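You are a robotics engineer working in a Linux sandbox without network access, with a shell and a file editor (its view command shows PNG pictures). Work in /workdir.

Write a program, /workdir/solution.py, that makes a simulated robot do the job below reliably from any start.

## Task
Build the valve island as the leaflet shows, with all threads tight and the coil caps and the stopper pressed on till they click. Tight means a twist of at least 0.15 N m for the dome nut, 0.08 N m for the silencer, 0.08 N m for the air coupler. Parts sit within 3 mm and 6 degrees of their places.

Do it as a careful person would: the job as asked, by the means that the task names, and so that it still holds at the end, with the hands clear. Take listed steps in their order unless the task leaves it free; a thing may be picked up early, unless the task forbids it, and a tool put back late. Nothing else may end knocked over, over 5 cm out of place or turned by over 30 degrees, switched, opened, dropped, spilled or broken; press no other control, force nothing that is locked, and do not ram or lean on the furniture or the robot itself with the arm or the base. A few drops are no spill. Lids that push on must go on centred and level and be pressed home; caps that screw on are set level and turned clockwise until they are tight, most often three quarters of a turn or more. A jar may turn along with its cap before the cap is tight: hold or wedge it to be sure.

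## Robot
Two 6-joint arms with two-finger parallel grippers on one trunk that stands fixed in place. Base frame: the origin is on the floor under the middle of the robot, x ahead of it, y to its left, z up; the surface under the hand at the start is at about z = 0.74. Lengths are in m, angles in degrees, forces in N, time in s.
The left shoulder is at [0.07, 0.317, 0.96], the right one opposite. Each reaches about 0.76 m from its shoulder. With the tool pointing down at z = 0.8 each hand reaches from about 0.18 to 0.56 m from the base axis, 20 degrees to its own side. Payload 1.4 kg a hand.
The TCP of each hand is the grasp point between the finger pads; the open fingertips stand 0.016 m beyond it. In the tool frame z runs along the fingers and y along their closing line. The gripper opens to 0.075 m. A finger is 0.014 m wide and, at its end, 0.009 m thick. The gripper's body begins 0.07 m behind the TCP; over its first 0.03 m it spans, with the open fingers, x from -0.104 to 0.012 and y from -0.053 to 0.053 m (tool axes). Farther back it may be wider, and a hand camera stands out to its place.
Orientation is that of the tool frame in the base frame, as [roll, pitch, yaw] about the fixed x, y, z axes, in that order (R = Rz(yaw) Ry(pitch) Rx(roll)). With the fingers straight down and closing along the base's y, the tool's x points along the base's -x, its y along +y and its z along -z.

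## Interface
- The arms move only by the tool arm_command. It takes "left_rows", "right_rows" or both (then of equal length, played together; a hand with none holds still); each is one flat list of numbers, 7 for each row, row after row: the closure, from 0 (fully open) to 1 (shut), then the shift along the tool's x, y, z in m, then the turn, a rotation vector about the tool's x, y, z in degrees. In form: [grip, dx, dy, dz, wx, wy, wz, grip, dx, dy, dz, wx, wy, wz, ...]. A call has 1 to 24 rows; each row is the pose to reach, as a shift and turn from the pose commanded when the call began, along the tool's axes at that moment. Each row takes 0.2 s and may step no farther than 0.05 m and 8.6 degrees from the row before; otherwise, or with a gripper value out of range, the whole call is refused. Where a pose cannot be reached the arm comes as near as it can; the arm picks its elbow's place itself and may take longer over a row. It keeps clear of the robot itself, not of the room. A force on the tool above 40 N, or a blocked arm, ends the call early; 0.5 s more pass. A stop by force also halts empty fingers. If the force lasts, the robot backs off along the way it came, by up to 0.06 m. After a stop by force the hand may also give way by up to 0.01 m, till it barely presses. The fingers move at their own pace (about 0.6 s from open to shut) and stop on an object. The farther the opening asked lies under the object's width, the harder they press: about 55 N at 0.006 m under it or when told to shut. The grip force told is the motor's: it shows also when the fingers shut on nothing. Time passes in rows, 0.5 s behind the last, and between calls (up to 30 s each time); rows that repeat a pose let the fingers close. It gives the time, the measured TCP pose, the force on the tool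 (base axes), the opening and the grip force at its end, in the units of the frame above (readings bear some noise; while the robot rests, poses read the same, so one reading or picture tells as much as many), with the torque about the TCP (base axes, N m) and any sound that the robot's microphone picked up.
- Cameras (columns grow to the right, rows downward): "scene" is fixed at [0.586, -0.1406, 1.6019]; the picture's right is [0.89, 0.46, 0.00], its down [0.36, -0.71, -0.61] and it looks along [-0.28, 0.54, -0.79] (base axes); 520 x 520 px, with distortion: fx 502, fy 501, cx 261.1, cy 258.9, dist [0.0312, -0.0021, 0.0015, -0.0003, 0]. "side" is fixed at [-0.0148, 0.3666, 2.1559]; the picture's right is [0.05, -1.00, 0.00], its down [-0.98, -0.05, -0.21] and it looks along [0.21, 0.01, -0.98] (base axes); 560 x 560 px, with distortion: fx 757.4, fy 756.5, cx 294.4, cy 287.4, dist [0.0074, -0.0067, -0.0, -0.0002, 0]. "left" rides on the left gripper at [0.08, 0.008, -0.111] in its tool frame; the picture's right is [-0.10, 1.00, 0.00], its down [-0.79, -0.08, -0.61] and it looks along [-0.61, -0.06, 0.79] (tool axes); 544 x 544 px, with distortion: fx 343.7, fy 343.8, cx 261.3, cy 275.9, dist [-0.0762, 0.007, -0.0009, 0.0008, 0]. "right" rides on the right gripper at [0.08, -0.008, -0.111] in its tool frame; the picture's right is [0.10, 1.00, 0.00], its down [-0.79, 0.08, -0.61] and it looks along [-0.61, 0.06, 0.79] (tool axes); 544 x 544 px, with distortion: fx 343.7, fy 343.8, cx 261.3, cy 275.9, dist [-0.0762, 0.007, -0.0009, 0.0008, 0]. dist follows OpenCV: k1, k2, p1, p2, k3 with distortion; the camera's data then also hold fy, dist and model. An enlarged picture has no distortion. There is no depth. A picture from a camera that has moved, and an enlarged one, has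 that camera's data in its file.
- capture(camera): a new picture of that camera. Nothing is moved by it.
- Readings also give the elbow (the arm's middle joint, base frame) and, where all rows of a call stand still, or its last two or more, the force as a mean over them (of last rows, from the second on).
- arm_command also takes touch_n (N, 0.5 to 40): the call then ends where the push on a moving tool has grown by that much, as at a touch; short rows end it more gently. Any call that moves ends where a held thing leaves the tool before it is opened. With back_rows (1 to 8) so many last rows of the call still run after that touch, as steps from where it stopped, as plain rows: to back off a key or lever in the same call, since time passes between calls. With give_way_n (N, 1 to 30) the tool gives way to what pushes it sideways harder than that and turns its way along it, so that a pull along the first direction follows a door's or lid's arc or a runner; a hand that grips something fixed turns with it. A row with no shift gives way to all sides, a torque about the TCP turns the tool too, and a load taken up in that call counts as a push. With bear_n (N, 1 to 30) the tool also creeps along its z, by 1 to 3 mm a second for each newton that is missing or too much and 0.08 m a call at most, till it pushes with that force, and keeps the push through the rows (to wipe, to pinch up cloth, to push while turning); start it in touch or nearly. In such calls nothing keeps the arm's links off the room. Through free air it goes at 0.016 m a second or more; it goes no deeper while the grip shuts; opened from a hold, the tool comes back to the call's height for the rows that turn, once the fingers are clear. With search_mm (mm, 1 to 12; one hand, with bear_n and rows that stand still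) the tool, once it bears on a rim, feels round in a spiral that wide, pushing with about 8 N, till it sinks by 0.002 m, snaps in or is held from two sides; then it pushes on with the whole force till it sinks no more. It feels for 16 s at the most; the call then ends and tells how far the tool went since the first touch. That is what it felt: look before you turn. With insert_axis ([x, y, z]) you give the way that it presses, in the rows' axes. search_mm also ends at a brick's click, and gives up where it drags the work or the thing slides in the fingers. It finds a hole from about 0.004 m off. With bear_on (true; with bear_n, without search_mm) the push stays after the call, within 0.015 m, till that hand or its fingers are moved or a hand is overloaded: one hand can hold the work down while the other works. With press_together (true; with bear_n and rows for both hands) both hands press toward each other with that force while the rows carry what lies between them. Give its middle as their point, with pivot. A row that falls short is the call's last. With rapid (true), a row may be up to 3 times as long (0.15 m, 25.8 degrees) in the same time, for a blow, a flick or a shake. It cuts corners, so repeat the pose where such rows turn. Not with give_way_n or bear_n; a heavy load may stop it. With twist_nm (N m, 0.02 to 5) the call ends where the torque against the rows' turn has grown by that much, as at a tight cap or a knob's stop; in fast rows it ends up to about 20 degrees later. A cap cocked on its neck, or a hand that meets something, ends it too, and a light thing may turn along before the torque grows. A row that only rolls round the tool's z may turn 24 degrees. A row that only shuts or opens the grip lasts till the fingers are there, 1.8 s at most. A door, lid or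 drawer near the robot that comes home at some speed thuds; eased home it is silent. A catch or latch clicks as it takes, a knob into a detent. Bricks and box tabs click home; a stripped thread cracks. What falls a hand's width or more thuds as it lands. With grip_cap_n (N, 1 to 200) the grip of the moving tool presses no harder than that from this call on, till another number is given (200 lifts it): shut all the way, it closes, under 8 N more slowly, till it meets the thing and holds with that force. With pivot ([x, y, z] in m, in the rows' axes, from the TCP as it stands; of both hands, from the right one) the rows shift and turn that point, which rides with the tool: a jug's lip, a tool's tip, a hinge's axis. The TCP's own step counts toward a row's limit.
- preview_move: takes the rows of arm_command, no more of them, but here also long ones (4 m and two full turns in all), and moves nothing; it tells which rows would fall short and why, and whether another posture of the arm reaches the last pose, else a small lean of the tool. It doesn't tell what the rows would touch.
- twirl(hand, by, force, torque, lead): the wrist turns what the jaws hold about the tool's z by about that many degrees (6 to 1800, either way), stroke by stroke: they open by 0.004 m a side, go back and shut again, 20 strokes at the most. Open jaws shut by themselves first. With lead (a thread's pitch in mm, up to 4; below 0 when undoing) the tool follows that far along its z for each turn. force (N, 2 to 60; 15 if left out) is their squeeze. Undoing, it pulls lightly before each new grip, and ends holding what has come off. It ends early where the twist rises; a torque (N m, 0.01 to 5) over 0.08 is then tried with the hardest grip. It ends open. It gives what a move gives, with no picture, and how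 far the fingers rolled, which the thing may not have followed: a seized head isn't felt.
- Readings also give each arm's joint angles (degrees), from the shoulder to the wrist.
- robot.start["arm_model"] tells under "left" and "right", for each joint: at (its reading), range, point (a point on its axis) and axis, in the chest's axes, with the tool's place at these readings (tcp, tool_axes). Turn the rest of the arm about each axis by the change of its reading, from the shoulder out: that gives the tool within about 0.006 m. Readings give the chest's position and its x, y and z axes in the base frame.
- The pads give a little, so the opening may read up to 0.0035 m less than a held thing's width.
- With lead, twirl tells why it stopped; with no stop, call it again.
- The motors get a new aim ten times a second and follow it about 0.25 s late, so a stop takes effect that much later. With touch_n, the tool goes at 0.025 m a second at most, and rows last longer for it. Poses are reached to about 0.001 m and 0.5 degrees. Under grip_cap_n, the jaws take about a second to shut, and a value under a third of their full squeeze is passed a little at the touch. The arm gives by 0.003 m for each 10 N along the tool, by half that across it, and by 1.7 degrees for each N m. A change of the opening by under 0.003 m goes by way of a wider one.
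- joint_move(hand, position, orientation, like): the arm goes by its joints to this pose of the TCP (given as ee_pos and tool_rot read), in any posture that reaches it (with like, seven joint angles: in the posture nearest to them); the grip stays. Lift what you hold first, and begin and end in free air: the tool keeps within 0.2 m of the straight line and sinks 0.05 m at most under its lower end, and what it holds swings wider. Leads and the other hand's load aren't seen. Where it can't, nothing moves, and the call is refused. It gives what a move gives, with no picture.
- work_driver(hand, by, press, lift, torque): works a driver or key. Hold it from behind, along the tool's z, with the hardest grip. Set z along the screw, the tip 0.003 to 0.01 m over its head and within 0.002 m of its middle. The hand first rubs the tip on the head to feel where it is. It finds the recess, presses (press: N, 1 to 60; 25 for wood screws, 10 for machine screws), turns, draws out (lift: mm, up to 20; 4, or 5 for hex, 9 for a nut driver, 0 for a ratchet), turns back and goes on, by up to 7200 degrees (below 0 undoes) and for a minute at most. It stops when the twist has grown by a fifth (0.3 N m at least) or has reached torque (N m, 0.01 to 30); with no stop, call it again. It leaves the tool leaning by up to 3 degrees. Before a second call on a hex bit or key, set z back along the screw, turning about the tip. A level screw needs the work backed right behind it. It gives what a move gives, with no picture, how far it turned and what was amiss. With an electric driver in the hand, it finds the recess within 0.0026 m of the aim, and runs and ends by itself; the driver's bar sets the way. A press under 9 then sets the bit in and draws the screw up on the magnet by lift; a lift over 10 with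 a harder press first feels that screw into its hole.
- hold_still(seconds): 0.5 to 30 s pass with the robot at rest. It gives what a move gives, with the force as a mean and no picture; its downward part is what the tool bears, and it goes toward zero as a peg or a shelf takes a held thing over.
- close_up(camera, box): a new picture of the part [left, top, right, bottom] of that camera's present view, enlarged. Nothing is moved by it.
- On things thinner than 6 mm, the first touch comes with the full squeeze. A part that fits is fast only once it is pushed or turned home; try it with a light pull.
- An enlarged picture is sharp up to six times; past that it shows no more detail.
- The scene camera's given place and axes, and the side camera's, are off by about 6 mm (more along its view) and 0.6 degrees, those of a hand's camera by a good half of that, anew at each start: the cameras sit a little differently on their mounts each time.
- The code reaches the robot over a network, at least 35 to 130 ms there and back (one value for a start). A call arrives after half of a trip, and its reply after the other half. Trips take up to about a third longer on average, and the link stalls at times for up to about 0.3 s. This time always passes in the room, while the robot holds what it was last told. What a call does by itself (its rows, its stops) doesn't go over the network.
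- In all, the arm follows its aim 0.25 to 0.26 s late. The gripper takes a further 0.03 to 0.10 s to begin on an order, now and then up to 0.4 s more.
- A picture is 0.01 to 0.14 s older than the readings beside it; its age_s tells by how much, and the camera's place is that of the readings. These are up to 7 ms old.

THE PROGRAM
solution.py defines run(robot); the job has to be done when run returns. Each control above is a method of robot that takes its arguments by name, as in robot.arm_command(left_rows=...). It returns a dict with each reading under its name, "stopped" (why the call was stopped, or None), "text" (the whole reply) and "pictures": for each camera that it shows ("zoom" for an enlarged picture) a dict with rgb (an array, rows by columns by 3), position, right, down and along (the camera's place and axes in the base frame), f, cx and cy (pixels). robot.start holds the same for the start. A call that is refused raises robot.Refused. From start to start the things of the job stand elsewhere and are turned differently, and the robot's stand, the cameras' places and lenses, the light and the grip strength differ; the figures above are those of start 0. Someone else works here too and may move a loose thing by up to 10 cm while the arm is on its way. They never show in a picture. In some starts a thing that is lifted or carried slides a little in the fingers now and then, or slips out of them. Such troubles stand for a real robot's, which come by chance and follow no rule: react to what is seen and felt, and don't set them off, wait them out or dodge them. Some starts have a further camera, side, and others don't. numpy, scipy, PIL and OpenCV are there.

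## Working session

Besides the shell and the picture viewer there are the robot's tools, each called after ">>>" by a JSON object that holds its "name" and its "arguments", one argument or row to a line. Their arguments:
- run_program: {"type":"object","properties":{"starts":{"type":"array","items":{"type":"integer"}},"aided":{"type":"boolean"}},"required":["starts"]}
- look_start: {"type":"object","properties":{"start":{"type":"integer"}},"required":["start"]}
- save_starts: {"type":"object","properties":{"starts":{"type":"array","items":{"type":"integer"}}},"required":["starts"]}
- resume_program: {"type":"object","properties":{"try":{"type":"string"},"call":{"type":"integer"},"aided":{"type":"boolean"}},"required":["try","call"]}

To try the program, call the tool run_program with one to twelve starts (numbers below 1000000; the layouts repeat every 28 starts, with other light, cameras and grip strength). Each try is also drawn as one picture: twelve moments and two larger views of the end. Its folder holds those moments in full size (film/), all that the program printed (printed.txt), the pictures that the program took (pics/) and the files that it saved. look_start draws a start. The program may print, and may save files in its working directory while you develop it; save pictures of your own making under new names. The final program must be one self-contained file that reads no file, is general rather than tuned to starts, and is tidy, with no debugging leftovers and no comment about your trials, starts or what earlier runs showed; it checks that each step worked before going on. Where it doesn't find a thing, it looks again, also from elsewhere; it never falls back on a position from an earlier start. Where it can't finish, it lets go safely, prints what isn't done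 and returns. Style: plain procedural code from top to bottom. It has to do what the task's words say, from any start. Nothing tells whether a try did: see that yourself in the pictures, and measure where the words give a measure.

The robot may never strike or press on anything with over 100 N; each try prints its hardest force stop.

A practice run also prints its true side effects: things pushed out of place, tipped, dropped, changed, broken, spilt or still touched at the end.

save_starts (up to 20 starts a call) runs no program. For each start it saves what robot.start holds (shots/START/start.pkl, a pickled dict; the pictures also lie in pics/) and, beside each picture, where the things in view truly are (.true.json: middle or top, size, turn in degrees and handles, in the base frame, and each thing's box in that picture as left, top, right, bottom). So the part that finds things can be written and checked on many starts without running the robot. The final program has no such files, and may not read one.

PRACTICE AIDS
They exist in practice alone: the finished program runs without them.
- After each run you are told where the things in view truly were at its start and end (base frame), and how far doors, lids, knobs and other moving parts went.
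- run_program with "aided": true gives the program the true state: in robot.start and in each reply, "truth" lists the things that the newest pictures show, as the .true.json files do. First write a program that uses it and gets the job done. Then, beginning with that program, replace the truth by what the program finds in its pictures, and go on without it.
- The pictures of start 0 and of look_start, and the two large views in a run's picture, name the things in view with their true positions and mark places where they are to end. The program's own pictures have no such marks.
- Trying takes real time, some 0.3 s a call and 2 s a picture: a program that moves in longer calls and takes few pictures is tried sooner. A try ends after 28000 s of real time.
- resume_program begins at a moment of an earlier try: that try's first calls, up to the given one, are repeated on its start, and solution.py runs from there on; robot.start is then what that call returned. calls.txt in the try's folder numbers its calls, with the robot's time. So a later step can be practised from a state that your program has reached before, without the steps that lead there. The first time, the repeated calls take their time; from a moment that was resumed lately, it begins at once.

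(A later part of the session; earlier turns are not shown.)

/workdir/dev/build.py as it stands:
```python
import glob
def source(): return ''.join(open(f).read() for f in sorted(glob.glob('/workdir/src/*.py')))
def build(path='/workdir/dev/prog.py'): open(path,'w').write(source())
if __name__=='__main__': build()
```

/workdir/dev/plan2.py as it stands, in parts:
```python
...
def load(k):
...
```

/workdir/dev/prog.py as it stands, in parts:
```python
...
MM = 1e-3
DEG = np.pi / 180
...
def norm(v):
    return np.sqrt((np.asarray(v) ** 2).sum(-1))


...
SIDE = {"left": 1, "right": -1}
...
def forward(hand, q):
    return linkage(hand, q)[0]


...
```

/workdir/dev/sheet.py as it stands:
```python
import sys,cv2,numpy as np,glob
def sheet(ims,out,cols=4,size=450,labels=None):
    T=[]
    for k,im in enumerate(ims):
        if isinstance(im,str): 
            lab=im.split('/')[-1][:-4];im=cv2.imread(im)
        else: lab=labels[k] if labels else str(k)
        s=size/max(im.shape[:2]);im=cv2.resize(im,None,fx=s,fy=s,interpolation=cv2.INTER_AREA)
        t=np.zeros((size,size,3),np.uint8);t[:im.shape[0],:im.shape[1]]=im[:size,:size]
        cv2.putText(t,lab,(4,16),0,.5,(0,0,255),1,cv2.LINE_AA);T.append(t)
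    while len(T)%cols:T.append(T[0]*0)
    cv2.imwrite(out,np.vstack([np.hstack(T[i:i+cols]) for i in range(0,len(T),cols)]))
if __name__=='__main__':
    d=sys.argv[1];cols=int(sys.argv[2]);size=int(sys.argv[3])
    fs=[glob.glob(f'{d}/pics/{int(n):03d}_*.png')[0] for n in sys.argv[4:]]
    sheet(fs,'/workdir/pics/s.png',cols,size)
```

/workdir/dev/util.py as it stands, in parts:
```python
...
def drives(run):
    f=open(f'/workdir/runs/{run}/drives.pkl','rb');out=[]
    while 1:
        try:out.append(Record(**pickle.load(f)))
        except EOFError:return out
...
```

```bash
cd /workdir; cat src/b_shapes.py; cat dev/lag3.py dev/plan2.py dev/sm.py; ls runs | tail -30; df -h /workdir | tail -1
```

```text
# ---------------------------------------------------------------- solid models (given in mm)

def circle(n, phase=0.0):
    angle = phase + np.arange(n) * 2 * np.pi / n
    return np.c_[np.cos(angle), np.sin(angle)]


def prism(lower, upper, z0, z1, stuff, holes=(), round_=None):
    """A convex solid between two outlines. A hole is (x, y, radius, height of its floor)."""
    a = np.c_[lower, np.full(len(lower), z0)] * MM
    b = np.c_[upper, np.full(len(upper), z1)] * MM
    sides = np.cross(np.roll(a, -1, 0) - a, b - a)
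    sides /= norm(sides)[:, None]
    corners = np.vstack([a, b])
    middle = corners.mean(0)
    return Record(a=a, b=b, z0=z0 * MM, z1=z1 * MM, stuff=stuff, round=round_, corners=corners, middle=middle,
                  normals=np.vstack([UP, -UP, sides]), offsets=np.r_[z1 * MM, -z0 * MM, (sides * a).sum(1)],
                  holes=np.array(holes, float).reshape(-1, 4) * MM, radius=norm(corners - middle).max())


def rectangle(x0, x1, y0, y1):
    return np.array([[x0, y0], [x1, y0], [x1, y1], [x0, y1]], float)


def block(x0, x1, y0, y1, z0, z1, stuff, holes=()):
    return prism(rectangle(x0, x1, y0, y1), rectangle(x0, x1, y0, y1), z0, z1, stuff, holes)


def cone(r0, r1, z0, z1, stuff, at=(0, 0), bore=None):
    rim = circle(20) * 1.006
    holes = [(*at, *bore)] if bore else ()
    return prism(at + rim * r0, at + rim * r1, z0, z1, stuff, holes, np.array([*at, r0, r1]) * MM)


def hexagon(across_flats, z0, z1, stuff):
    outline = circle(6) * across_flats / np.sqrt(3)
    return prism(outline, outline, z0, z1, stuff)


def placed(solid, T):
    """A solid moved by a pose that keeps it upright."""
    a, b = apply(T, solid.a) / MM, apply(T, solid.b) / MM
    holes = np.insert(apply(T, solid.holes[:, [0, 1, 3]]), 2, solid.holes[:, 2], 1) / MM
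    round_ = None if solid.round is None else np.r_[apply(T, solid.middle)[:2], solid.round[2:]]
    return prism(a[:, :2], b[:, :2], a[0, 2], b[0, 2], solid.stuff, holes, round_)


def model(solids, sign=(), symmetry=1, lying=()):
    """sign: the stuffs that betray the thing; lying: the own directions that may point up, besides z."""
    corners = np.vstack([s.corners for s in solids])
    middle = (corners.min(0) + corners.max(0)) / 2
    parting = np.zeros((len(solids), len(solids), 4))
    for (i, a), (j, b) in itertools.permutations(enumerate(solids), 2):
        normals, offsets = np.vstack([a.normals, -b.normals]), np.r_[a.offsets, -b.offsets]
        k = ((b.corners @ normals.T).min(0) - (a.corners @ normals.T).max(0)).argmax()
        parting[i, j] = *normals[k], offsets[k]
    rims = [(i, np.c_[(x, y) + r * circle(12), np.full(12, z)], z == s.z1)
            for i, s in enumerate(solids) for x, y, r, floor in s.holes
            for z in (s.z1, s.z0)[:1 + (floor <= s.z0)] if r > 0]
    return Record(solids=solids, sign=sign, symmetry=symmetry, lying=np.array(lying, float).reshape(-1, 3),
                  corners=corners, middle=middle, radius=norm(corners - middle).max(), parting=parting, rims=rims,
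                  points=np.vstack([corners] + [rim for _, rim, _ in rims]),
                  ends=np.cumsum([0] + [len(s.corners) for s in solids] + [12] * len(rims)))


PLATE = 24
STATIONS = (-46, 0, 46)
STUDS = ((-80, -12), (80, -12))
VENTS = ((118, -22), (118, 22))
AIR_IN = (-118, -22)
FITTING = (-118, 22)
ROUND = 0
THREADED = ("nut", "silencer", "coupler")

MODELS = {
    "manifold": model(
        [block(-135, 135, -42, 42, 0, PLATE, "alu",
               [(x, y, 2.5, PLATE - 1) for x in STATIONS for y in (-20, -12, -4)]
               + [(x, y, 5, PLATE - 10) for x, y in (*VENTS, AIR_IN)]),
         block(-60, 60, 25, 41, PLATE, PLATE + 2, "alu")]
        + [cone(2.45, tip, low, high, "steel", (x, y)) for x in STATIONS for y in (-30, 6)
           for tip, low, high in ((2.45, PLATE, 34.7), (1.25, 34.7, 36))]
        + [cone(*sizes, "steel", at) for at in STUDS for sizes in ((6, 6, PLATE, 56), (2.9, 2.9, 56, 69.8), (2.9, 2, 69.8, 72.2))]
        + [cone(7.7, 7.7, PLATE, 35.5, "brass", FITTING), cone(7.8, 7.8, 35.5, 37.5, "blue", FITTING, (4.25, 36))],
        sign=["blue"]),
    "gasket": model(
        [block(-12, 12, -24, 24, 0, 3, "green",
               [(0, y, 2.95, 0) for y in (-18, 18)] + [(0, y, 2.2, 0) for y in (-8, 0, 8)])],
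        sign=["green"], symmetry=2),
    "valve": model(
        [block(-11, 11, -24, 24, 0, 30, "white"), block(-11, 11, 24, 50, 0, 11.8, "blue"),
         cone(4.4, 4.4, 11.8, 46.8, "brass", (0, 37)), cone(4.4, 3.4, 46.8, 48, "brass", (0, 37))],
        sign=["blue", "brass"], lying=[(1, 0, 0), (-1, 0, 0), (0, 1, 0)]),
    "bar": model(
        [block(-89, 89, -8, 8, 0, 8, "black", [(x, 0, 3.35, 0) for x in (-80, 80)])],
        sign=["black"], symmetry=2, lying=[(0, 1, 0)]),
    "nut": model(
        [cone(7.1, 7.1, 0, 0.9, "brass"), hexagon(10, 0.9, 9, "brass"),
         cone(4.8, 3.9, 9, 11.7, "brass"), cone(3.9, 1.6, 11.7, 13, "brass")],
        sign=["brass"], symmetry=6, lying=[(0, 1, 0.25)]),
    "coil": model(
        [block(-11, 11, -12, 12, 0, 26, "black", [(0, 0, 4.9, 0)]), block(-9.4, 9.4, 12, 24, 4.5, 22.3, "amber")],
        sign=["amber"], lying=[(1, 0, 0), (0, 1, 0)]),
    "cap": model(
        [cone(9, 9, 0, 12, "orange"), cone(9, 8, 12, 13, "orange")],
        sign=["orange"], symmetry=ROUND, lying=[(0, 1, 0)]),
    "silencer": model(
        [cone(4.4, 4.4, 0, 6, "brass"), hexagon(17, 6, 15, "brass"),
         cone(8, 6.8, 15, 36, "copper"), cone(6.8, 5, 36, 38, "copper")],
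        sign=["copper"], symmetry=6, lying=[(0, 1, 0.06)]),
    "coupler": model(
        [cone(4.5, 4.5, 0, 6, "brass"), hexagon(17, 6, 15, "brass"),
         cone(8.5, 8.5, 15, 18, "steel"), cone(10.85, 10.85, 18, 41.8, "steel", bore=(4.9, 30))],
        sign=["brass"], symmetry=6, lying=[(0, 1, 0)]),
    "stopper": model(
        [cone(3.9, 3.9, 0, 11, "red"), cone(7.5, 7.5, 11, 26, "red")],
        sign=["red"], symmetry=ROUND, lying=[(0, 1, 0), (0, 0, -1)]),
    "long rest": model(
        [block(-64, 64, -20, 20, 0, 6, "wood")] + [block(x, x + 8, -20, 20, 6, 14, "wood") for x in (-64, 56)],
        sign=["wood"], symmetry=2),
    "wide rest": model(
        [block(-60, 60, -25, 25, 0, 6, "wood")] + [block(x, x + 8, -25, 25, 6, 12, "wood") for x in (-60, -4, 52)],
        sign=["wood"], symmetry=2),
    "holder": model(
        [block(-96, 96, -20, 20, 0, 16, "slate", [(x, 0, 5, 5) for x in (-76.5, -25.5, 25.5, 76.5)])],
        sign=["slate"], symmetry=2),
    "driver": model(
        [cone(6.7, 6.7, 0, 26, "steel"), cone(3.8, 3.8, 26, 127, "steel"), cone(11.5, 12.5, 127, 149, "green"),
         cone(12.5, 16.3, 149, 175, "rubber"), cone(16.3, 16.7, 175, 211, "rubber"), cone(16.7, 11.5, 211, 229, "green")],
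        sign=["rubber"], symmetry=ROUND, lying=[(0, 1, -0.055)]),
    "leaflet": model(
        [prism(rectangle(-211, 211, 0, 220), rectangle(-211, 211, 150, 152), 0, 260, "white")],
        sign=["white"]),
}


def finger(side, width):
    """One finger in the tool frame, from its tip back to the carriage."""
    sections = [(15.3, -6, 5.6, 0, 1.9), (0, -14, 6.2, 0.5, 5.8), (-12, -27, 6.6, 1, 10),
                (-28, -47, 7.2, 1.6, 15.5), (-44, -95, 8, 2.2, 21), (-54, -95, 8.5, 2.6, 24), (-72, -95, 8.5, 2.6, 24)]
    outlines = [rectangle(x0, x1, *sorted(side * (width / 2 / MM + np.array([y0, y1]))))
                for _, x0, x1, y0, y1 in sections]
    return [prism(outlines[k + 1], outlines[k], sections[k + 1][0], sections[k][0], "black")
            for k in range(len(sections) - 1)]


def gripper(width):
    """The solids of the gripper that its own camera sees; the fingertips come first."""
    near, far = finger(1, width), finger(-1, width)
    carriage = block(-2, 9, -width / 2 / MM - 24, width / 2 / MM + 24, -76, -62, "black")
    return [near[0], far[0], *near[1:], *far[1:], carriage, block(-104, 12, -54, 54, -200, -72, "black")]


PLATFORM_TILES = [model([block(x, x + 85, y, y + 87, 793, 869, "black")]) for x in (-85, 0, 85) for y in range(-435, 435, 87)]
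from lag2 import *
DATA=[]
for s in sorted(glob.glob('/workdir/runs/02[6-9]_*')):
    if s.endswith('29_start31'):continue
    D=drives(s.split('/')[-1])
    for d in D:d.delta=inverse(d.aim0)@pre(d)
    DATA.append(D)
def replay(P):
    E=[]
    for D in DATA:
        arms={}
        for d in D:
            hand=d.hand
            if hand not in arms:arms[hand]=Record(aim=d.aim0,lag=LAG_USUAL.copy(),lag_doubt=np.diag(LAG_DOUBT)**2,lean=np.zeros(6),run_in=np.zeros(6),last=d.aim0,T=0,q=d.q0,stop=0)
            a=arms[hand];cell=Record(arms=arms)
            if not np.allclose(a.last,d.aim0):a.q=d.q0;lose_aim(cell,hand)
            a.last=d.aim1
            q,lean,run=d.q0,a.lean,a.run_in
            for r,push in d.rows:
                step=r-q;run=np.where(step*lean>=0,run,0)+abs(step);q,lean=r,np.clip(lean+step/PRESLIDING,-1,1)
            goal=a.aim@d.delta;way=(goal-a.aim)[:3,3];carry=np.eye(len(a.lag));carry[:3,3:6]=np.cross(way,np.eye(3));a.lag_doubt=carry@a.lag_doubt@carry.T
            a.aim=goal;a.q=d.q1;travel=norm(q-d.q0)
            if np.allclose(d.aim1,forward(hand,d.q1),atol=1e-7):lose_aim(cell,hand);a.stop=1;continue
            T=d.extra>1.15
            if len(d.rows)<=7 and norm(d.F)<2.2 and not d.opt.get('twist_nm') and d.opt.get('free',True) and (forward(hand,q)-forward(hand,d.q0))[2,3]<0 and norm(way)<.04:
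                E.append(np.r_[aim_gap(a,hand,lean)[:3]/MM,a.T,T,a.stop])
            if T:
                off=d.q1-q;far=norm((forward(hand,d.q1)-forward(hand,q))[:3,3])
                a.lag_doubt[:3,:3]+=np.eye(3)*min(P['t0']*MM+P['t1']*norm(way)+P['t2']*far,0.01)**2
                a.lag_doubt[3:6,3:6]+=np.eye(3)*(P['tr']*DEG)**2
                if P['flip']:
                    back=np.clip(-off*lean-P['dead']*DEG,0,None)
                    lean=lean*np.clip(1-back/(P['flip']*DEG),-1,1)
                    if P['reset']:run=np.where(back>0,back,run)
            a.T=T;a.lean,a.run_in=lean,run
            a.lag_doubt+=np.diag(np.r_[np.full(3,0.2*MM),np.zeros(3),np.full(6,0.08*DEG*np.sqrt(travel+0.02)),np.zeros(12)])**2
            learn_lag(a,hand,d.opt.get('free',True) and not d.opt.get('twist_nm') and not push.any() and d.F[2]<3)
    return np.array(E)
def score(P):
    e=replay(P);f=lambda s:'%d: xy %.2f z %.2f big %.2f'%(s.sum(),np.minimum(norm(e[s,:2]),5).mean(),np.minimum(abs(e[s,2]),6).mean(),(norm(e[s,:3])>5).mean())
    return ' | '.join([f(e[:,0]<99),f(e[:,3]>0),f(e[:,4]>0),f((e[:,3]==0)&(e[:,4]==0))])
P0=dict(t0=1,t1=.03,t2=0,tr=0,flip=0,dead=0,reset=0)
def job(c):return '%-50s'%c+score({**P0,**c})
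if __name__=='__main__':
    from multiprocessing import Pool
    for r in Pool(2).imap(job,eval(sys.argv[1])):print(r)
from util import *
def load(k):
    cell=pickle.load(open(f'/workdir/dev/inv/{k}.pkl','rb'))
    fix=truth(k)[0].pose@inverse(cell.things[0].pose)
    for t in cell.things:t.pose=fix@t.pose
    set_manifold(cell,cell.things[0].pose,MM);cell.bench=fix@cell.bench
    for t in truth(k)[1:]:
        if shortfall(cell,t.kind)>0 and all(norm((middle_of(t)-middle_of(u))[:2])>.025 for u in cell.things if u.kind==t.kind):cell.things.append(t)
    cell.ground=ConvexHull(np.vstack([apply(t.pose,MODELS[t.kind].corners)[:,:2] for t in cell.things if t.kind!='leaflet'])).equations
    return cell
def desc(p):
    g=p.grasp;T=p.start@g.tool;return '%s%s%s%.0f'%(p.thing.kind,'' if p.seat is not None else '>',p.hand[0].upper(),p.cost)+('' if p.seat is not None else '(t%.0f a%.0f)'%(np.arccos(-T[2,2])/DEG,norm(unshift(inverse(g.tool)@g.squared)[3:])/DEG))
def one(k):
    cell=load(k);s='';t0=time.time();M=cell.things[0].pose;n=0
    for st in STEPS:
        for seat in st:
            c=loose_parts(cell,seat.kind)
            if not c:
                cell.things.append(Record(kind=seat.kind,pose=M@seat.pose,seat=seat.pose));s+=' ?'+seat.kind;continue
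            for i in range(4):
                p=plan_move(cell,c,seat)
                if p is None:t=c[0];s+=' %s--(%.2f,%.2f)'%(seat.kind,*t.pose[:2,3]);break
                t=p.thing
                if p.cost>(9 if p.seat is not None else 17):s+=' '+desc(p)
                if p.seat is not None:break
                cols=obstacles(cell,[t]);spots=free_spots(cell,cols);r=plan_release(cell,p.hand,t,p.grasp.squared,p.grasp.site.width,spots,onward_costs(cell,seat,spots,cols),cols)
                t.pose=r.rest;n+=1;s+='L' if r.rest[2,2]<.9 else ''
            t.seat=seat.pose;t.pose=M@seat.pose
    return '%d %d relays %.0fs'%(k,n,time.time()-t0)+s
if __name__=='__main__':
    from multiprocessing import Pool
    for r in Pool(2).imap(one,[int(a) for a in sys.argv[1:]] or range(28)):print(r,flush=True)
# sm.py RUN [-v] : one compact account per start
import sys,glob,re
for d in sorted(glob.glob('/workdir/runs/%s*'%sys.argv[1])):
    try:L=open(d+'/log.txt').read().split('\n')
    except Exception:continue
    s='';seat='';ev=[];t0=0;t=0;strokes=0
    for l in L:
        m=re.match(r'\[(\d+) (\d+)/(\d+)/(\d+)\] (.*)',l)
        if not m:
            if l.strip():ev.append(l.strip()[:100])
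            continue
        c,t,x=int(m[1]),int(m[2]),m[5].strip();last=m
        if x.startswith('WORK'):seat=x.split()[1]
        elif x.startswith('plan') and 'relay' in x:ev.append('r%.0f'%float(x.split()[4]))
        elif x.startswith('no plan'):pass
        elif x.startswith('MISHAP'):ev.append('!%d %s<%s>'%(c,re.sub(r'.*Error\(.|.\) in.*','',x)[:46],','.join(re.findall(r"'(\w+)'",x.split(' in [')[-1])[-3:-1])))
        elif x.startswith('HEARD') and 'snap' not in x:ev.append('%d%s'%(c,x[5:]))
        elif x.startswith('ENTERED') and int(x.split()[3])>1:ev.append('e'+x.split()[3])
        elif x.startswith('STOCK') and seat:ev.append('s')
        elif x.startswith('turned'):strokes+=1;tot=x.split()[3]
        elif x.startswith('DONE') or x.startswith('OPENED'):
            if strokes:ev.append('%dx%s'%(strokes,tot))
            s+=' %s%s'%(seat[:3] or 'open%d'%t,'(%s)'%re.sub(r'( s){3,}',' s..',' '.join(ev)) if ev else '');ev=[];t0=t;strokes=0
    print(d.split('/')[-1],'t=%s/%s/%s'%(last[2],last[3],last[4]),s,('| '+seat+' '+re.sub(r'( s){3,}',' s..',' '.join(ev)))[:700] if ev else '')
027_start19
027_start2
027_start20
027_start22
027_start23
027_start25
027_start26
027_start6
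028_start11
028_start13
028_start14
028_start15
028_start22
028_start23
029_start31
029_start35
029_start39
029_start43
029_start44
029_start52
030_start29
030_start32
030_start33
030_start34
030_start37
030_start41
030_start47
030_start50
030_start59
030_start67
/dev/vda        252G  7.6G   74G  10% /
```

```bash
cd /workdir; python dev/sm.py 029; python dev/sm.py 030 | cut -c1-900
```

```text
029_start31 t=892/1143/106  open88 gas gas(e6) gas(r11 !143 a pose was out of reach<arrive,travel> s) val(!183 the fingers missed the valve<fetch,take> s !206 a pose was out of reach<arrive,travel> s) val(r10 !260 a pose was out of reach<arrive,travel> !261 stopped in row 6 (right hand): the arm was blo<free_hands,glide> s !274 a pose was out of reach<arrive,travel> !275 a pose was out of reach<survey,park> s r6 !306 stopped in row 3 (right hand): the force on th<take,close_in> s) val(r7) | bar r17 !387 the fingers are held up on their way down<fetch,take> s r18 !404 the fingers are held up on their way down<fetch,take> s r18 !421 a pose was out of reach<reach_grip,close_in> s r19 !434 a pose was out of reach<arrive,travel> s r20 r20 !457 the fingers missed the bar<fetch,take> s r21 !475 the fingers are held up on their way down<fetch,take> s r23 !492 the fingers are held up on their way down<fetch,take> s r24 r26 !511 the fingers are held up on their way down<fetch,take> s r24 !530 the fingers are held up on their way down<fetch,take> s r26 r28 r31 r28 !556 the fingers are held up on their way down<fetch,take> s r26 !573 the fingers are held up on their way down<fetch,take>
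029_start35 t=2172/3876/164  open57 gas gas gas(r11 !97 the fingers are held up on their way down<fetch,take> s) val val(r6) val(r6) bar nut(15x2313) nut(r9 s !403 the fingers missed the nut<fetch,take> !405 stopped in row 2 (left hand): the force on the<free_hands,glide> s r11 s e2 !514 the fingers are held up on their way down<screw_in,grip_seated> s !567 the fingers are held up on their way down<screw_in,grip_seated> s 23x2124) coi coi coi(r5) cap cap cap sil(11x1072) sil(9x1075) cou(10x1072) sto 
029_start39 t=931/1738/100  open92 gas gas(e2) gas val val val(r6) bar nut(16x2432) | nut r9 !386 stopped in row 18 (right hand): the force on t<arrive,travel> s r10 r10 !401 stopped in row 8 (right hand): the force on th<arrive,travel> s r12 !414 stopped in row 24 (right hand): the arm was bl<arrive,travel> s r13 r14 s s r15 r16 !451 the fingers missed the nut<fetch,take> s r16 !470 the fingers are held up on their way down<fetch,take> s r17 s s r17 r16 !502 stopped in row 24 (right hand): the force on t<arrive,travel> !504 stopped in row 1 (right hand): the arm was blo<survey,park> s r18 s r12 !521 stopped in row 3 (right hand): the force on th<arrive,travel> s r19
029_start43 t=1985/3641/133  open80 gas(e2) gas gas val val val(r8) bar(r9) nut(e3 15x2315) nut(!498 the fingers are held up on their way down<screw_in,grip_seated> s 16x2095) coi(e4) coi coi(r5 e2) cap cap cap sil(!812 the fingers are held up on their way down<screw_in,grip_seated> s 11x1080) sil(9x1084) cou(11x1079) sto 
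029_start44 t=2197/3819/162  open68 gas gas gas(r10) val val(r4) val(r6 e3) bar(r11) nut(15x2311) nut(21x2122) coi(e2) coi(r4) coi(r6) cap cap cap sil(11x1077) sil(9x1075) cou(10x1078) sto(r12 s r42 s e2) 
029_start52 t=2004/3549/129  open78 gas(e2) gas gas val val(r8 r7) val(r6) bar(r10 e4) nut(15x2305) nut(19x2103) coi coi(e2) coi cap cap cap sil(e2 11x1074) sil(8x1075) cou(e7 10x1072) sto 
030_start29 t=2744/5323/354  open88 gas gas gas val(r6 !134 stopped in row 2 (left hand): the held thing l<arrive,travel> s r6) val(r5) val(r7) bar(e2) nut(23x2318) nut(r9 17x2137) coi coi(e3) coi(r5) cap cap cap sil(e2 18x1074) sil(r8 10x1076) cou(r35 !1040 the fingers are held up on their way down<fetch,take> s r36 !1062 the fingers are held up on their way down<fetch,take> s r38 !1084 the fingers are held up on their way down<fetch,take> s r37 !1104 stopped in row 1 (left hand): the force on the<reach_grip,glide> s r29 r39 !1125 the fingers are held up on their way down<fetch,take> s r41 !1143 the fingers are held up on their way down<fetch,take> s r31 s s r37 !1176 the fingers are held up on their way down<fetch,take> s r36 s s r41 !1211 the fingers missed the coupler<fetch,take> s r41 r7 18x1078) sto(!1456 the stopper does not go onto its seat<fetch> s r9 s e6) 
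030_start32 t=733/882/95  open87 gas | gasket r12 !107 the gasket has slid too far in the fingers<fetch> s !134 the gasket has slid too far in the fingers<fetch> s r16 !161 the fingers missed the gasket<fetch,take> s !184 the gasket has slid too far in the fingers<fetch> s s !214 the gasket has slid too far in the fingers<fetch> s !242 the gasket has slid too far in the fingers<fetch> s !270 the gasket has slid too far in the fingers<fetch> s !298 the gasket has slid too far in the fingers<fetch> s !326 the gasket has slid too far in the fingers<fetch> s !354 the gasket has slid too far in the fingers<fetch> s !382 the gasket has slid too far in the fingers<fetch> s !410 the gasket has slid too far in the fingers<fetch> s r19 !
030_start33 t=980/1501/152  open85 gas gas(!86 stopped in row 17 (left hand): the held thing <arrive,travel> !89 the gasket is not in the fingers as it was<free_hands,put_aside> s) gas(!141 the manifold is not where it was<enter,look_at_seat> s !178 the manifold is not where it was<enter,look_at_seat> s !222 the manifold is not where it was<enter,look_at_seat> s !259 the manifold is not where it was<enter,look_at_seat> s) val(!312 stopped in row 1 (left hand): the held thing l<arrive,travel> s) | valve r9 !369 the valve is not in the fingers as it was<fetch,take> !370 stopped in row 1 (left hand): the held thing l<free_hands,glide> s !410 the valve does not sit right<> s !430 the valve does not sit right<> s !469 the valve does not sit right<> s !489 the valve does not sit right<> s !527 the valve does not sit right<> s !547 the valve does not sit right<> s !566 the valve does not sit ri
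030_start34 t=2198/4275/239  open86 gas gas(e3) gas(r12) val(r6 s r10) val(r10) val(r7) bar nut(19x2315) nut(17x2125) coi(e2) coi coi(r15 r18 !658 a pose was out of reach<arrive,travel> s r27 s s r21 s s r23 s s r24 !713 the fingers are held up on their way down<fetch,take> s r25 r26 e2) cap cap(e2) cap(e4) sil(13x1071) sil(e2 9x1080) cou(14x1078) sto(r10) 
030_start37 t=3031/4360/356  open76 gas gas gas(r13) val val(r7 !170 the valve is not in the fingers as it was<fetch,put_aside> !175 the valve is not in the fingers as it was<free_hands,put_aside> s) val(r6) bar nut(279  thud !279 stopped in row 4 (left hand): the held thing l<arrive,travel> s r14 16x2336) | nut s s.. !527 no nut is to be found<> s.. !603 no nut is to be found<> s.. !673 no nut is to be found<> s.. !745 no nut is to be found<> s.. !819 no nut is to be found<> s.. !891 no nut is to be found<> s.. !960 no nut is to be found<> s.. r14 s.. !1060 no nut is to be found<> s.. !1137 no nut is to be found<> s.. r18 s.. !1247 no nut is to be found<> s.. !1326 no nut is to be found<> s.. r18 s.. !1432 no nut is to be found<> s.. !1502 no nut is to be found<>
030_start41 t=518/685/144  open125 gas gas | gasket r16 !118 the fingers are held up on their way down<fetch,take> s r19 !134 the fingers are held up on their way down<fetch,take> s r20 !150 the fingers are held up on their way down<fetch,take> s r22 s s r25 !179 the fingers are held up on their way down<fetch,take> s r27 !195 the fingers are held up on their way down<fetch,take> s r29 s s r30 !224 the fingers are held up on their way down<fetch,take> s r32 s s r34 !249 a pose was out of reach<arrive,travel> s r36 !265 the fingers are held up on their way down<fetch,take> s r38 s s r39 r41 !296 the fingers are held up on their way down<fetch,take> s r42 s s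 r44 s
030_start47 t=4340/6227/405  open85 gas gas gas(e2) val(e2) val val(r6) bar(r22 !222 the fingers missed the bar<fetch,take> s r21) nut(23x2305) nut(r11 688  thud, thud 32x2263) coi coi(e2) coi(e9) cap cap cap sil(r13 !869 a pose was out of reach<arrive,travel> s r17 20x1073) | silencer !1051 no grasp is open on a silencer<> s.. !1131 no silencer is to be found<> s.. !1203 no silencer is to be found<> s.. !1276 no silencer is to be found<> s.. !1351 no silencer is to be found<> s.. !1425 no silencer is to be found<> s.. !1497 no silencer is to be found<> s.. !1572 no silencer is to be found<> s.. !1643 no silencer is to be found<> s.. !1713 no silencer is to be found<> s.. !1796 no silencer is to be found<> s.. !1869 no silencer is to be found<> s.. !1945 no silencer is to be found<> s.. !2016 no silencer is to be found<> s.. !2096 no silencer is to be found<> s.. !2164 no silencer is to 
030_start50 t=1497/3261/361  open79 gas gas(e2) gas(e3) val val(r10) val(r7) bar(r13) nut(24x2325) nut(16x2135) coi coi(e5) | coil e4 !718 the coil does not sit right<> s r21 s r20 !734 no grasp is open on a coil<> s !745 no grasp is open on a coil<> s !753 no grasp is open on a coil<> s !761 no grasp is open on a coil<> s !769 no grasp is open on a coil<> s !777 no grasp is open on a coil<> s !785 no grasp is open on a coil<> s r21 !796 no grasp is open on a coil<> s s !814 no grasp is open on a coil<> s !822 no grasp is open on a coil<> s !830 no grasp is open on a coil<> s !838 no grasp is open on a coil<>
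030_start59 t=849/1020/102  open105 gas(!65 the fingers are held up on their way down<fetch,take> s) gas(e4) gas(r10) val val(r6) val(r9) | bar r19 !281 the fingers are held up on their way down<fetch,take> s r19 !299 the fingers are held up on their way down<fetch,take> s r19 !318 the fingers missed the bar<fetch,take> s r21 !337 the fingers are held up on their way down<fetch,take> s r21 !356 the fingers missed the bar<fetch,take> s r23 r24 !377 the fingers are held up on their way down<fetch,take> s r24 !395 the fingers are held up on their way down<fetch,take> s r25 !415 the fingers are held up on their way down<fetch,take> s r27 !433 the fingers are held up on their way down<fetch,take> s r25 !453 the fingers missed the bar<fetch,take> s r27 !475 the fingers are held up on their way down<fetch,take> s r28 !493 the fingers
030_start67 t=2056/4416/475  open87 gas gas(e10) gas val val val(r6) bar nut(16x2333) nut(r9 s r14 s s r11 r12 r13 !451 stopped in row 17 (right hand): the arm was bl<arrive,travel> s 17x2161) coi(!681 the coil does not go onto its seat<fetch> s) coi(r5) | coil r7 !780 the manifold is not where it was<enter,look_at_seat> !781 a pose was out of reach<look_at,travel> s !811 the manifold is not where it was<enter,look_at_seat> s !846 stopped in row 7 (right hand): the arm was blo<enter,close_in> s r12 s s r15 s r13 s r13 !890 MISHAP Refused('the controller broke the call <call,call> s r17 s s r18 s s r17 r12 s s r18 r15 r14
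```

```bash
cd /workdir; cat dev/cl.py dev/dv.py dev/lag2.py; sed -n 1,60p runs/030_start47/texts.txt | cut -c1-250; grep -n -A12 "close_up" runs/030_start47/texts.txt | head -30
```

```text
# cl.py RUN FROM TO [exclude regex]: log lines between two calls
import sys,re,glob
d=glob.glob('/workdir/runs/%s'%sys.argv[1].replace('_','_start'))[0];a,b=int(sys.argv[2]),int(sys.argv[3]);ex=sys.argv[4] if len(sys.argv)>4 else 'zzzz'
for l in open(d+'/log.txt'):
    m=re.match(r'\[(\d+) [^\]]*\] (.*)',l)
    if m and a<=int(m[1])<=b and not re.search(ex,m[2]):
        x=re.sub(r'(\.\d)\d(?=[ \]])',r'\1',m[2]);print(m[1],re.sub(r'\s+',' ',x).replace('[ ','[').replace(' ]',']').replace("{'free': False}",'').strip()[:150])
# dv.py RUN i j : drives
from util import *
np.set_printoptions(precision=1)
D=drives(sys.argv[1].replace('_','_start'));h=D[int(sys.argv[2])].hand
for i in range(int(sys.argv[2]),int(sys.argv[3])+1):
    d=D[i];q=d.q1
    if d.hand!=h:continue
    e=unshift(forward(h,q)@inverse(forward(h,d.rows[-1][0])));ae=unshift(d.aim1@inverse(forward(h,q)))
    print(i,'t%d'%d.t1,len(d.rows),'err',(forward(h,q)-forward(h,d.rows[-1][0]))[:3,3]/MM,e[3:]/DEG,'q',np.round(q/DEG).astype(int),'x%.1f'%d.extra,'F',d.F,'aimrot',ae[3:]/DEG,'nf' if d.opt.get('free',1)==0 or d.opt.get('twist_nm') else '')
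from util import *
def pre(d):
    q,lean=d.q0,d.lean0
    for r,push in d.rows:
        step=r-q;q,lean=r,np.clip(lean+step/PRESLIDING,-1,1)
    c=q-lag_terms(q,lean)@d.lag0
    if push.any():c=c+jacobian(d.hand,q).T@push/STIFFNESS
    d.lean=lean;d.cmd=np.clip(c,LOWEST-[0,0,6*DEG,0,0,0],HIGHEST)
    return forward(d.hand,d.cmd)
if __name__=='__main__':
  for run in sys.argv[1:]:
    last={}
    for d in drives(run):
        g=pre(d);lost=d.hand in last and not np.allclose(last[d.hand],d.aim0);last[d.hand]=d.aim1
        if min(d.q1[2],d.rows[-1][0][2])<48*DEG or d.q0[2]<48*DEG:
            est=forward(d.hand,d.q1-lag_terms(d.q1,d.lean)@d.lag0);h=turn(2,d.q1[0])
            print('%4d %s n%2d %s%s q0 %.0f want %.0f cmd %.0f got %.0f'%(d.t0,d.hand[0],len(d.rows),'L' if lost else ' ','T' if d.extra>1.15 else ' ',d.q0[2]/DEG,d.rows[-1][0][2]/DEG,d.cmd[2]/DEG,d.q1[2]/DEG),'aim err',np.round((est-g)[:3,3]@h/MM,1),np.round(unshift(est@inverse(g))[3:]@h/DEG,1),'learnt',np.round((d.aim1-g)[:3,3]@h/MM,1),'F',np.round(d.F@h,0),'bias',np.round(d.lag0[7:10]/DEG,1),'fr',np.round(d.lag0[16:19]/DEG,1))
1 arm_command {'left_rows': 13} 
 clock: 3.2
left_ee_pos: [0.0362, 0.5488, 1.0078]
left_tool_rot: [179.3, 10.9, -84.7]
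left_ft_force: [-0.2, 1.4, 0.1]
left_moment: [-0.04, -0.03, 0.04]
left_gripper_width: 0.075
left_gripper_force: 0.1
left_joint angles: [-95.3, -5.0, 0.0, 102.0, 72.1, 90.6, 0.2]
left_elbow: [0.0587, 0.2999, 1.2235]
right_ee_pos: [0.3087, -0.1225, 0.9613]
right_tool_rot: [179.4, -0.4, -179.3]
right_ft_force: [0.7, -0.2, -0.6]
right_moment: [-0.03, -0.02, -0.03]
right_gripper_width: 0.075
right_gripper_force: 0.0
right_joint angles: [31.2, 15.7, 0.0, 90.9, 73.5, 89.3, 30.6]
right_elbow: [0.1373, -0.2525, 1.2155]
left joints allow a turn about the tool's z of: [120.0, -120.0]
chest position: [-0.0, 0.0009, 0.9601]
chest axes: [[1.0, 0.0001, 0.0], [-0.0001, 1.0, 0.0], [0.0, 0.0, 1.0]]
2 arm_command {'right_rows': 16} 
 clock: 7.0
left_ee_pos: [0.0349, 0.5474, 1.0081]
left_tool_rot: [179.4, 10.8, -84.7]
left_ft_force: [-0.2, 2.7, -0.3]
left_moment: [-0.02, -0.01, 0.02]
left_gripper_width: 0.075
left_gripper_force: 0.0
left_joint angles: [-95.4, -5.0, 0.0, 102.0, 72.1, 90.6, 0.0]
left_elbow: [0.0587, 0.2999, 1.2235]
right_ee_pos: [0.0351, -0.5496, 1.0101]
right_tool_rot: [-178.9, 11.6, 84.5]
right_ft_force: [-0.5, -1.8, 0.8]
right_moment: [-0.01, -0.05, -0.05]
right_gripper_width: 0.075
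right_gripper_force: 0.0
right_joint angles: [-95.1, -5.1, 0.0, 101.7, 71.9, 91.2, 0.5]
right_elbow: [0.059, -0.2988, 1.2234]
right joints allow a turn about the tool's z of: [120.0, -120.0]
chest position: [-0.0, 0.0009, 0.9601]
chest axes: [[1.0, 0.0, 0.0], [0.0, 1.0, 0.0], [0.0, 0.0, 1.0]]
3 close_up {'camera': 'scene', 'box': [0.18251707316210286, 81.65495452459425, 178.51585040649545, 259.9882878579276]} 
 
4 close_up {'camera': 'scene', 'box': [136.12314339919863, 81.65495452459425, 314.456476732532, 259.9882878579276]} 
 
5 close_up {'camera': 'scene', 'box': [272.06376972523515, 81.65495452459425, 450.3971030585685, 259.9882878579276]} 
 
6 close_up {'camera': 'scene', 'box': [13.464423178952302, 211.06893819053903, 191.79775651228564, 389.4022715238724]} 
 
7 close_up {'camera': 'scene', 'box': [176.6142714237297, 211.06893819053903, 354.947604757063, 389.4022715238724]} 
 
8 close_up {'camera': 'scene', 'box': [339.7641196685071, 211.06893819053903, 518.0974530018404, 389.4022715238724]} 
 
9 close_up {'camera': 'scene', 'box': [57.931646005113066, 340.4829218564838, 236.2649793384464, 518.8162551898172]} 
 
10 close_up {'camera': 'scene', 'box': [199.1702721118952, 340.4829218564838, 377.5036054452286, 518.8162551898172]} 
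 
11 close_up {'camera': 'scene', 'box': [340.40889821867734, 340.4829218564838, 518.7422315520107, 518.8162551898172]} 
 
43:3 close_up {'camera': 'scene', 'box': [0.18251707316210286, 81.65495452459425, 178.51585040649545, 259.9882878579276]} 
44- 
45:4 close_up {'camera': 'scene', 'box': [136.12314339919863, 81.65495452459425, 314.456476732532, 259.9882878579276]} 
46- 
47:5 close_up {'camera': 'scene', 'box': [272.06376972523515, 81.65495452459425, 450.3971030585685, 259.9882878579276]} 
48- 
49:6 close_up {'camera': 'scene', 'box': [13.464423178952302, 211.06893819053903, 191.79775651228564, 389.4022715238724]} 
50- 
51:7 close_up {'camera': 'scene', 'box': [176.6142714237297, 211.06893819053903, 354.947604757063, 389.4022715238724]} 
52- 
53:8 close_up {'camera': 'scene', 'box': [339.7641196685071, 211.06893819053903, 518.0974530018404, 389.4022715238724]} 
54- 
55:9 close_up {'camera': 'scene', 'box': [57.931646005113066, 340.4829218564838, 236.2649793384464, 518.8162551898172]} 
56- 
57:10 close_up {'camera': 'scene', 'box': [199.1702721118952, 340.4829218564838, 377.5036054452286, 518.8162551898172]} 
58- 
59:11 close_up {'camera': 'scene', 'box': [340.40889821867734, 340.4829218564838, 518.7422315520107, 518.8162551898172]} 
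60- 
61-12 arm_command {'left_rows': 14} 
62- clock: 13.3
63-left_ee_pos: [0.4241, 0.4191, 0.9996]
64-left_tool_rot: [177.9, 12.6, -164.5]
65-left_ft_force: [-2.1, -1.1, -1.7]
66-left_moment: [0.03, -0.01, -0.03]
67-left_gripper_width: 0.06
68-left_gripper_force: 0.2
69-left_joint angles: [-17.1, 23.5, 0.0, 70.8, 73.1, 91.7, -1.6]
70-left_elbow: [0.1766, 0.3381, 1.2048]
71-right_ee_pos: [0.0344, -0.5506, 1.0104]
--
```

```bash
cd /workdir; cat > dev/t.py <<'E'
from util import *
for s in sorted(glob.glob('/workdir/runs/0[23][90]_*')):
    if '/020' in s:continue
    D=drives(s.split('/')[-1])
    for h in SIDE:
        B=np.array([d.lag1 for d in D if d.hand==h])/DEG
        if len(B)<5:continue
        print(s[-11:],h[0],len(B),'bias rms',np.sqrt((B[:,6:12]**2).mean(0)),'max',abs(B[:,6:12]).max(0),'load',B[-1,12:15])
E
OMP_NUM_THREADS=1 python dev/t.py; python - <<'E'
import pickle
d=pickle.load(open('/workdir/shots/0/start.pkl','rb'));print(d.keys())
E
ls runs/030_start67 | head -30; sed -n 1,3p runs/030_start67/calls.txt | cut -c1-300; ls runs/030_start67/pics | head -5
```

```text
029_start31 l 84 bias rms [0.4  0.19 0.33 0.4  0.5  0.26] max [0.63 0.37 0.65 0.84 1.73 0.55] load [0.   0.02 0.35]
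029_start31 r 129 bias rms [0.4  1.92 6.56 6.01 0.49 0.54] max [ 1.09  6.14 18.44 14.07  2.33  1.83] load [-0.02 -0.03  1.42]
029_start35 l 524 bias rms [0.62 0.43 0.37 0.33 0.2  0.27] max [1.16 1.07 0.97 1.   0.59 0.82] load [ 0.02 -0.1  -0.04]
029_start39 l 40 bias rms [0.18 0.22 0.1  0.15 0.2  0.07] max [0.29 0.3  0.25 0.3  0.39 0.19] load [0.02 0.04 0.21]
029_start39 r 164 bias rms [0.87 0.43 0.2  0.41 0.41 0.52] max [2.72 1.33 0.7  1.06 1.9  2.12] load [-0.01 -0.01  0.04]
029_start43 l 497 bias rms [0.43 0.39 0.6  0.23 0.17 0.22] max [0.86 0.95 1.16 0.58 0.49 0.59] load [ 0.02 -0.16  0.36]
029_start43 r 8 bias rms [0.07 0.09 0.17 0.18 0.08 0.09] max [0.13 0.16 0.22 0.41 0.13 0.14] load [ 0.02  0.03 -0.05]
029_start44 l 524 bias rms [0.34 0.43 0.46 0.3  0.12 0.33] max [0.85 1.62 0.99 0.87 0.34 0.8 ] load [ 0.   -0.01 -0.18]
029_start52 l 507 bias rms [0.3  0.69 0.45 0.39 0.16 0.26] max [0.67 1.48 0.95 0.97 0.5  0.68] load [ 0.   -0.08 -0.01]
030_start29 l 323 bias rms [0.28 0.34 0.48 0.37 0.16 0.12] max [0.51 0.78 0.92 0.69 0.89 0.48] load [-0.06 -0.06  0.02]
030_start29 r 409 bias rms [0.61 0.23 0.24 0.3  0.12 0.16] max [1.03 0.58 0.58 0.86 0.38 0.59] load [0.01 0.05 0.07]
030_start32 l 42 bias rms [0.27 0.13 0.32 0.2  0.13 0.11] max [0.44 0.23 0.45 0.34 0.3  0.2 ] load [ 0.01 -0.06  0.38]
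030_start32 r 129 bias rms [0.19 0.25 0.25 0.12 0.12 0.11] max [0.36 0.51 0.57 0.28 0.28 0.38] load [ 0.04 -0.07 -0.17]
030_start33 l 185 bias rms [0.26 0.25 0.37 0.27 0.08 0.15] max [0.67 0.53 0.75 0.59 0.23 0.51] load [-0.02  0.04 -0.15]
030_start33 r 61 bias rms [0.16 0.17 0.09 0.13 0.07 0.09] max [0.3  0.4  0.26 0.35 0.16 0.24] load [-0.    0.03 -0.14]
030_start34 l 478 bias rms [0.14 0.34 0.46 0.2  0.16 0.19] max [0.43 0.92 1.29 0.79 0.4  0.57] load [ 0.01 -0.01  0.04]
030_start34 r 95 bias rms [0.13 0.23 0.31 0.4  0.16 0.24] max [0.28 0.5  0.82 0.84 0.38 0.53] load [ 0.03  0.   -0.25]
030_start37 l 429 bias rms [0.2  0.19 0.94 0.49 0.12 0.2 ] max [0.46 0.5  1.82 0.99 0.32 0.56] load [ 0.02 -0.12  0.12]
030_start37 r 196 bias rms [0.19 0.15 0.69 0.49 0.1  0.26] max [0.39 0.38 1.21 1.11 0.39 0.66] load [ 0.04 -0.1   0.03]
030_start41 l 87 bias rms [0.21 0.16 0.23 0.14 0.18 0.21] max [0.52 0.43 0.5  0.36 0.37 0.52] load [ 0.03 -0.01 -0.19]
030_start41 r 14 bias rms [0.17 0.18 0.12 0.24 0.15 0.28] max [0.29 0.26 0.21 0.46 0.25 0.49] load [-0.01  0.05  0.15]
030_start47 l 372 bias rms [0.32 0.25 0.4  0.41 0.12 0.23] max [1.01 0.64 1.16 1.19 0.54 0.67] load [ 0.03 -0.02  0.18]
030_start47 r 648 bias rms [0.35 1.31 1.85 1.14 0.99 0.3 ] max [1.17 3.25 4.66 2.94 2.83 0.75] load [0.03 0.03 0.04]
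030_start50 l 196 bias rms [0.48 0.19 0.24 0.19 0.11 0.19] max [0.9  0.49 0.65 0.45 0.29 0.45] load [ 0.03  0.03 -0.18]
030_start50 r 170 bias rms [0.16 0.49 0.6  0.45 0.17 0.13] max [0.42 0.88 0.86 0.87 0.54 0.37] load [-0.03 -0.07  0.27]
030_start59 l 53 bias rms [0.09 0.08 0.1  0.15 0.21 0.18] max [0.19 0.16 0.19 0.4  0.38 0.49] load [ 0.02 -0.05  0.33]
030_start59 r 153 bias rms [0.28 0.25 0.49 0.2  0.11 0.21] max [0.64 0.62 0.86 0.46 0.5  0.52] load [ 0.01 -0.07  0.19]
030_start67 l 75 bias rms [0.13 0.17 0.22 0.13 0.13 0.07] max [0.47 0.38 0.58 0.32 0.38 0.22] load [-0.    0.02 -0.1 ]
030_start67 r 350 bias rms [0.72 0.68 0.76 1.36 0.57 0.35] max [1.84 1.88 1.59 3.2  1.99 1.27] load [-0.07 -0.06 -1.09]
dict_keys(['stopped', 'text', 'clock', 'left_ee_pos', 'left_tool_rot', 'left_ft_force', 'left_moment', 'left_gripper_width', 'left_gripper_force', 'left_joint angles', 'left_elbow', 'right_ee_pos', 'right_tool_rot', 'right_ft_force', 'right_moment', 'right_gripper_width', 'right_gripper_force', 'right_joint angles', 'right_elbow', 'chest position', 'chest axes', 'pictures'])
calls.txt
ck00.pkl
ck01.pkl
ck02.pkl
ck03.pkl
ck04.pkl
ck05.pkl
ck06.pkl
ck07.pkl
ck08.pkl
ck09.pkl
ck10.pkl
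ck11.pkl
drives.pkl
film
film.png
log.txt
m
mishap451.pkl
mishap681.pkl
mishap780.pkl
mishap811.pkl
mishap846.pkl
mishap890.pkl
pics
printed.txt
prog_used.py
solution.py
stock01.pkl
stock02.pkl
1 3.8 s arm_command
2 7.3 s arm_command
3 7.4 s close_up
000_left.json
000_left.png
000_right.json
000_right.png
000_scene.json
```

```bash
cd /workdir; cat > dev/t2.py <<'E'
from util import *
import collections
rows=[]
for s in sorted(glob.glob('/workdir/runs/0[23][6789 0]_*')):
    if '/020' in s:continue
    try:D=drives(s.split('/')[-1])
    except Exception:continue
    for d in D:
        if d.opt.get('free',True) and not d.opt.get('twist_nm') and d.q1[2]<50*DEG:
            e=norm((forward(d.hand,d.q1)-forward(d.hand,d.rows[-1][0]))[:3,3])/MM
            rows.append((s[-11:],d.hand[0],d.q1[2]/DEG,e,norm(d.F),d.q1/DEG))
by=collections.defaultdict(list)
for r in rows:by[r[:2]].append(r)
for k,v in by.items():
    a=np.array([x[2:5] for x in v]);
    print(k,len(v),' '.join('%d-%d:n%d e%.0f F%.0f/%.0f'%(lo,hi,m.sum(),np.median(a[m,1]),np.median(a[m,2]),a[m,2].max()) for lo,hi in((0,28),(28,34),(34,41),(41,50)) for m in[(a[:,0]>=lo)&(a[:,0]<hi)] if m.any()))
E
OMP_NUM_THREADS=1 python dev/t2.py
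```

```text
('/026_start1', 'l') 10 41-50:n10 e3 F2/5
('/026_start1', 'r') 2 28-34:n1 e3 F3/3 41-50:n1 e5 F4/4
('026_start16', 'r') 1 28-34:n1 e3 F2/2
('026_start16', 'l') 2 41-50:n2 e25 F2/3
('026_start24', 'r') 1 41-50:n1 e3 F4/4
('026_start24', 'l') 1 41-50:n1 e5 F1/1
('027_start11', 'l') 1 41-50:n1 e2 F0/0
('027_start13', 'l') 1 41-50:n1 e3 F4/4
('027_start15', 'r') 4 28-34:n2 e3 F3/4 34-41:n2 e4 F4/5
('027_start19', 'l') 1 28-34:n1 e3 F4/4
('/027_start2', 'r') 1 28-34:n1 e6 F2/2
('027_start20', 'r') 6 28-34:n2 e7 F2/3 34-41:n2 e9 F5/5 41-50:n2 e6 F3/4
('027_start22', 'l') 2 34-41:n2 e2 F4/5
('027_start23', 'l') 2 41-50:n2 e1 F3/3
('027_start25', 'r') 1 34-41:n1 e6 F5/5
('027_start26', 'r') 2 34-41:n2 e3 F4/5
('/027_start6', 'r') 1 41-50:n1 e2 F1/1
('028_start11', 'l') 1 41-50:n1 e2 F3/3
('028_start11', 'r') 3 41-50:n3 e6 F2/2
('028_start13', 'l') 1 41-50:n1 e3 F4/4
('028_start13', 'r') 5 34-41:n5 e4 F1/3
('028_start14', 'l') 2 41-50:n2 e2 F4/4
('028_start14', 'r') 1 41-50:n1 e2 F5/5
('028_start15', 'r') 4 28-34:n2 e4 F3/4 34-41:n2 e4 F4/5
('028_start22', 'l') 11 34-41:n6 e3 F4/5 41-50:n5 e4 F2/3
('028_start23', 'l') 1 41-50:n1 e1 F4/4
('029_start31', 'l') 28 0-28:n2 e7 F1/2 28-34:n5 e2 F3/3 34-41:n12 e7 F3/5 41-50:n9 e5 F2/5
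('029_start31', 'r') 59 0-28:n12 e11 F3/9 28-34:n18 e10 F2/8 34-41:n14 e8 F4/7 41-50:n15 e10 F3/4
('029_start35', 'l') 13 0-28:n2 e44 F1/1 28-34:n1 e1 F5/5 34-41:n2 e9 F2/4 41-50:n8 e5 F2/3
('029_start39', 'l') 1 41-50:n1 e2 F3/3
('029_start39', 'r') 23 28-34:n1 e34 F6/6 34-41:n12 e13 F4/23 41-50:n10 e6 F3/9
('029_start43', 'r') 6 28-34:n2 e5 F3/5 41-50:n4 e5 F4/5
('029_start43', 'l') 14 28-34:n3 e15 F3/4 34-41:n5 e8 F3/6 41-50:n6 e3 F2/4
('029_start44', 'r') 1 34-41:n1 e3 F4/4
('029_start44', 'l') 18 0-28:n1 e4 F4/4 28-34:n5 e4 F4/6 34-41:n5 e4 F4/8 41-50:n7 e4 F1/4
('029_start52', 'r') 1 34-41:n1 e3 F2/2
('029_start52', 'l') 24 28-34:n1 e7 F3/3 34-41:n3 e5 F1/2 41-50:n20 e4 F2/9
('030_start29', 'l') 28 0-28:n4 e9 F1/2 28-34:n4 e11 F6/13 34-41:n6 e5 F2/3 41-50:n14 e3 F1/3
('030_start29', 'r') 25 0-28:n1 e3 F2/2 28-34:n3 e3 F4/4 34-41:n6 e5 F3/5 41-50:n15 e2 F3/5
('030_start32', 'l') 12 34-41:n5 e4 F1/4 41-50:n7 e3 F2/4
('030_start33', 'r') 2 41-50:n2 e1 F3/5
('030_start33', 'l') 1 41-50:n1 e1 F2/2
('030_start34', 'l') 23 28-34:n9 e3 F4/5 34-41:n7 e3 F2/5 41-50:n7 e2 F2/4
('030_start34', 'r') 4 34-41:n2 e1 F3/5 41-50:n2 e3 F1/1
('030_start37', 'r') 24 28-34:n3 e1 F3/5 34-41:n5 e4 F3/4 41-50:n16 e2 F4/5
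('030_start37', 'l') 48 34-41:n7 e4 F1/6 41-50:n41 e3 F3/6
('030_start41', 'l') 1 41-50:n1 e1 F4/4
('030_start47', 'l') 35 0-28:n7 e7 F2/4 28-34:n1 e5 F2/2 34-41:n5 e5 F2/3 41-50:n22 e3 F4/6
('030_start47', 'r') 60 28-34:n2 e4 F4/4 34-41:n10 e3 F2/6 41-50:n48 e3 F4/6
('030_start50', 'l') 25 34-41:n5 e5 F3/3 41-50:n20 e3 F2/4
('030_start50', 'r') 26 0-28:n1 e12 F2/2 34-41:n4 e6 F2/4 41-50:n21 e5 F3/8
('030_start59', 'l') 16 34-41:n1 e5 F4/4 41-50:n15 e2 F3/5
('030_start59', 'r') 70 0-28:n8 e7 F2/4 28-34:n11 e6 F2/6 34-41:n34 e6 F4/9 41-50:n17 e5 F4/5
('030_start67', 'l') 2 34-41:n1 e8 F3/3 41-50:n1 e1 F4/4
('030_start67', 'r') 29 28-34:n2 e40 F2/2 34-41:n13 e13 F3/35 41-50:n14 e4 F3/5
```

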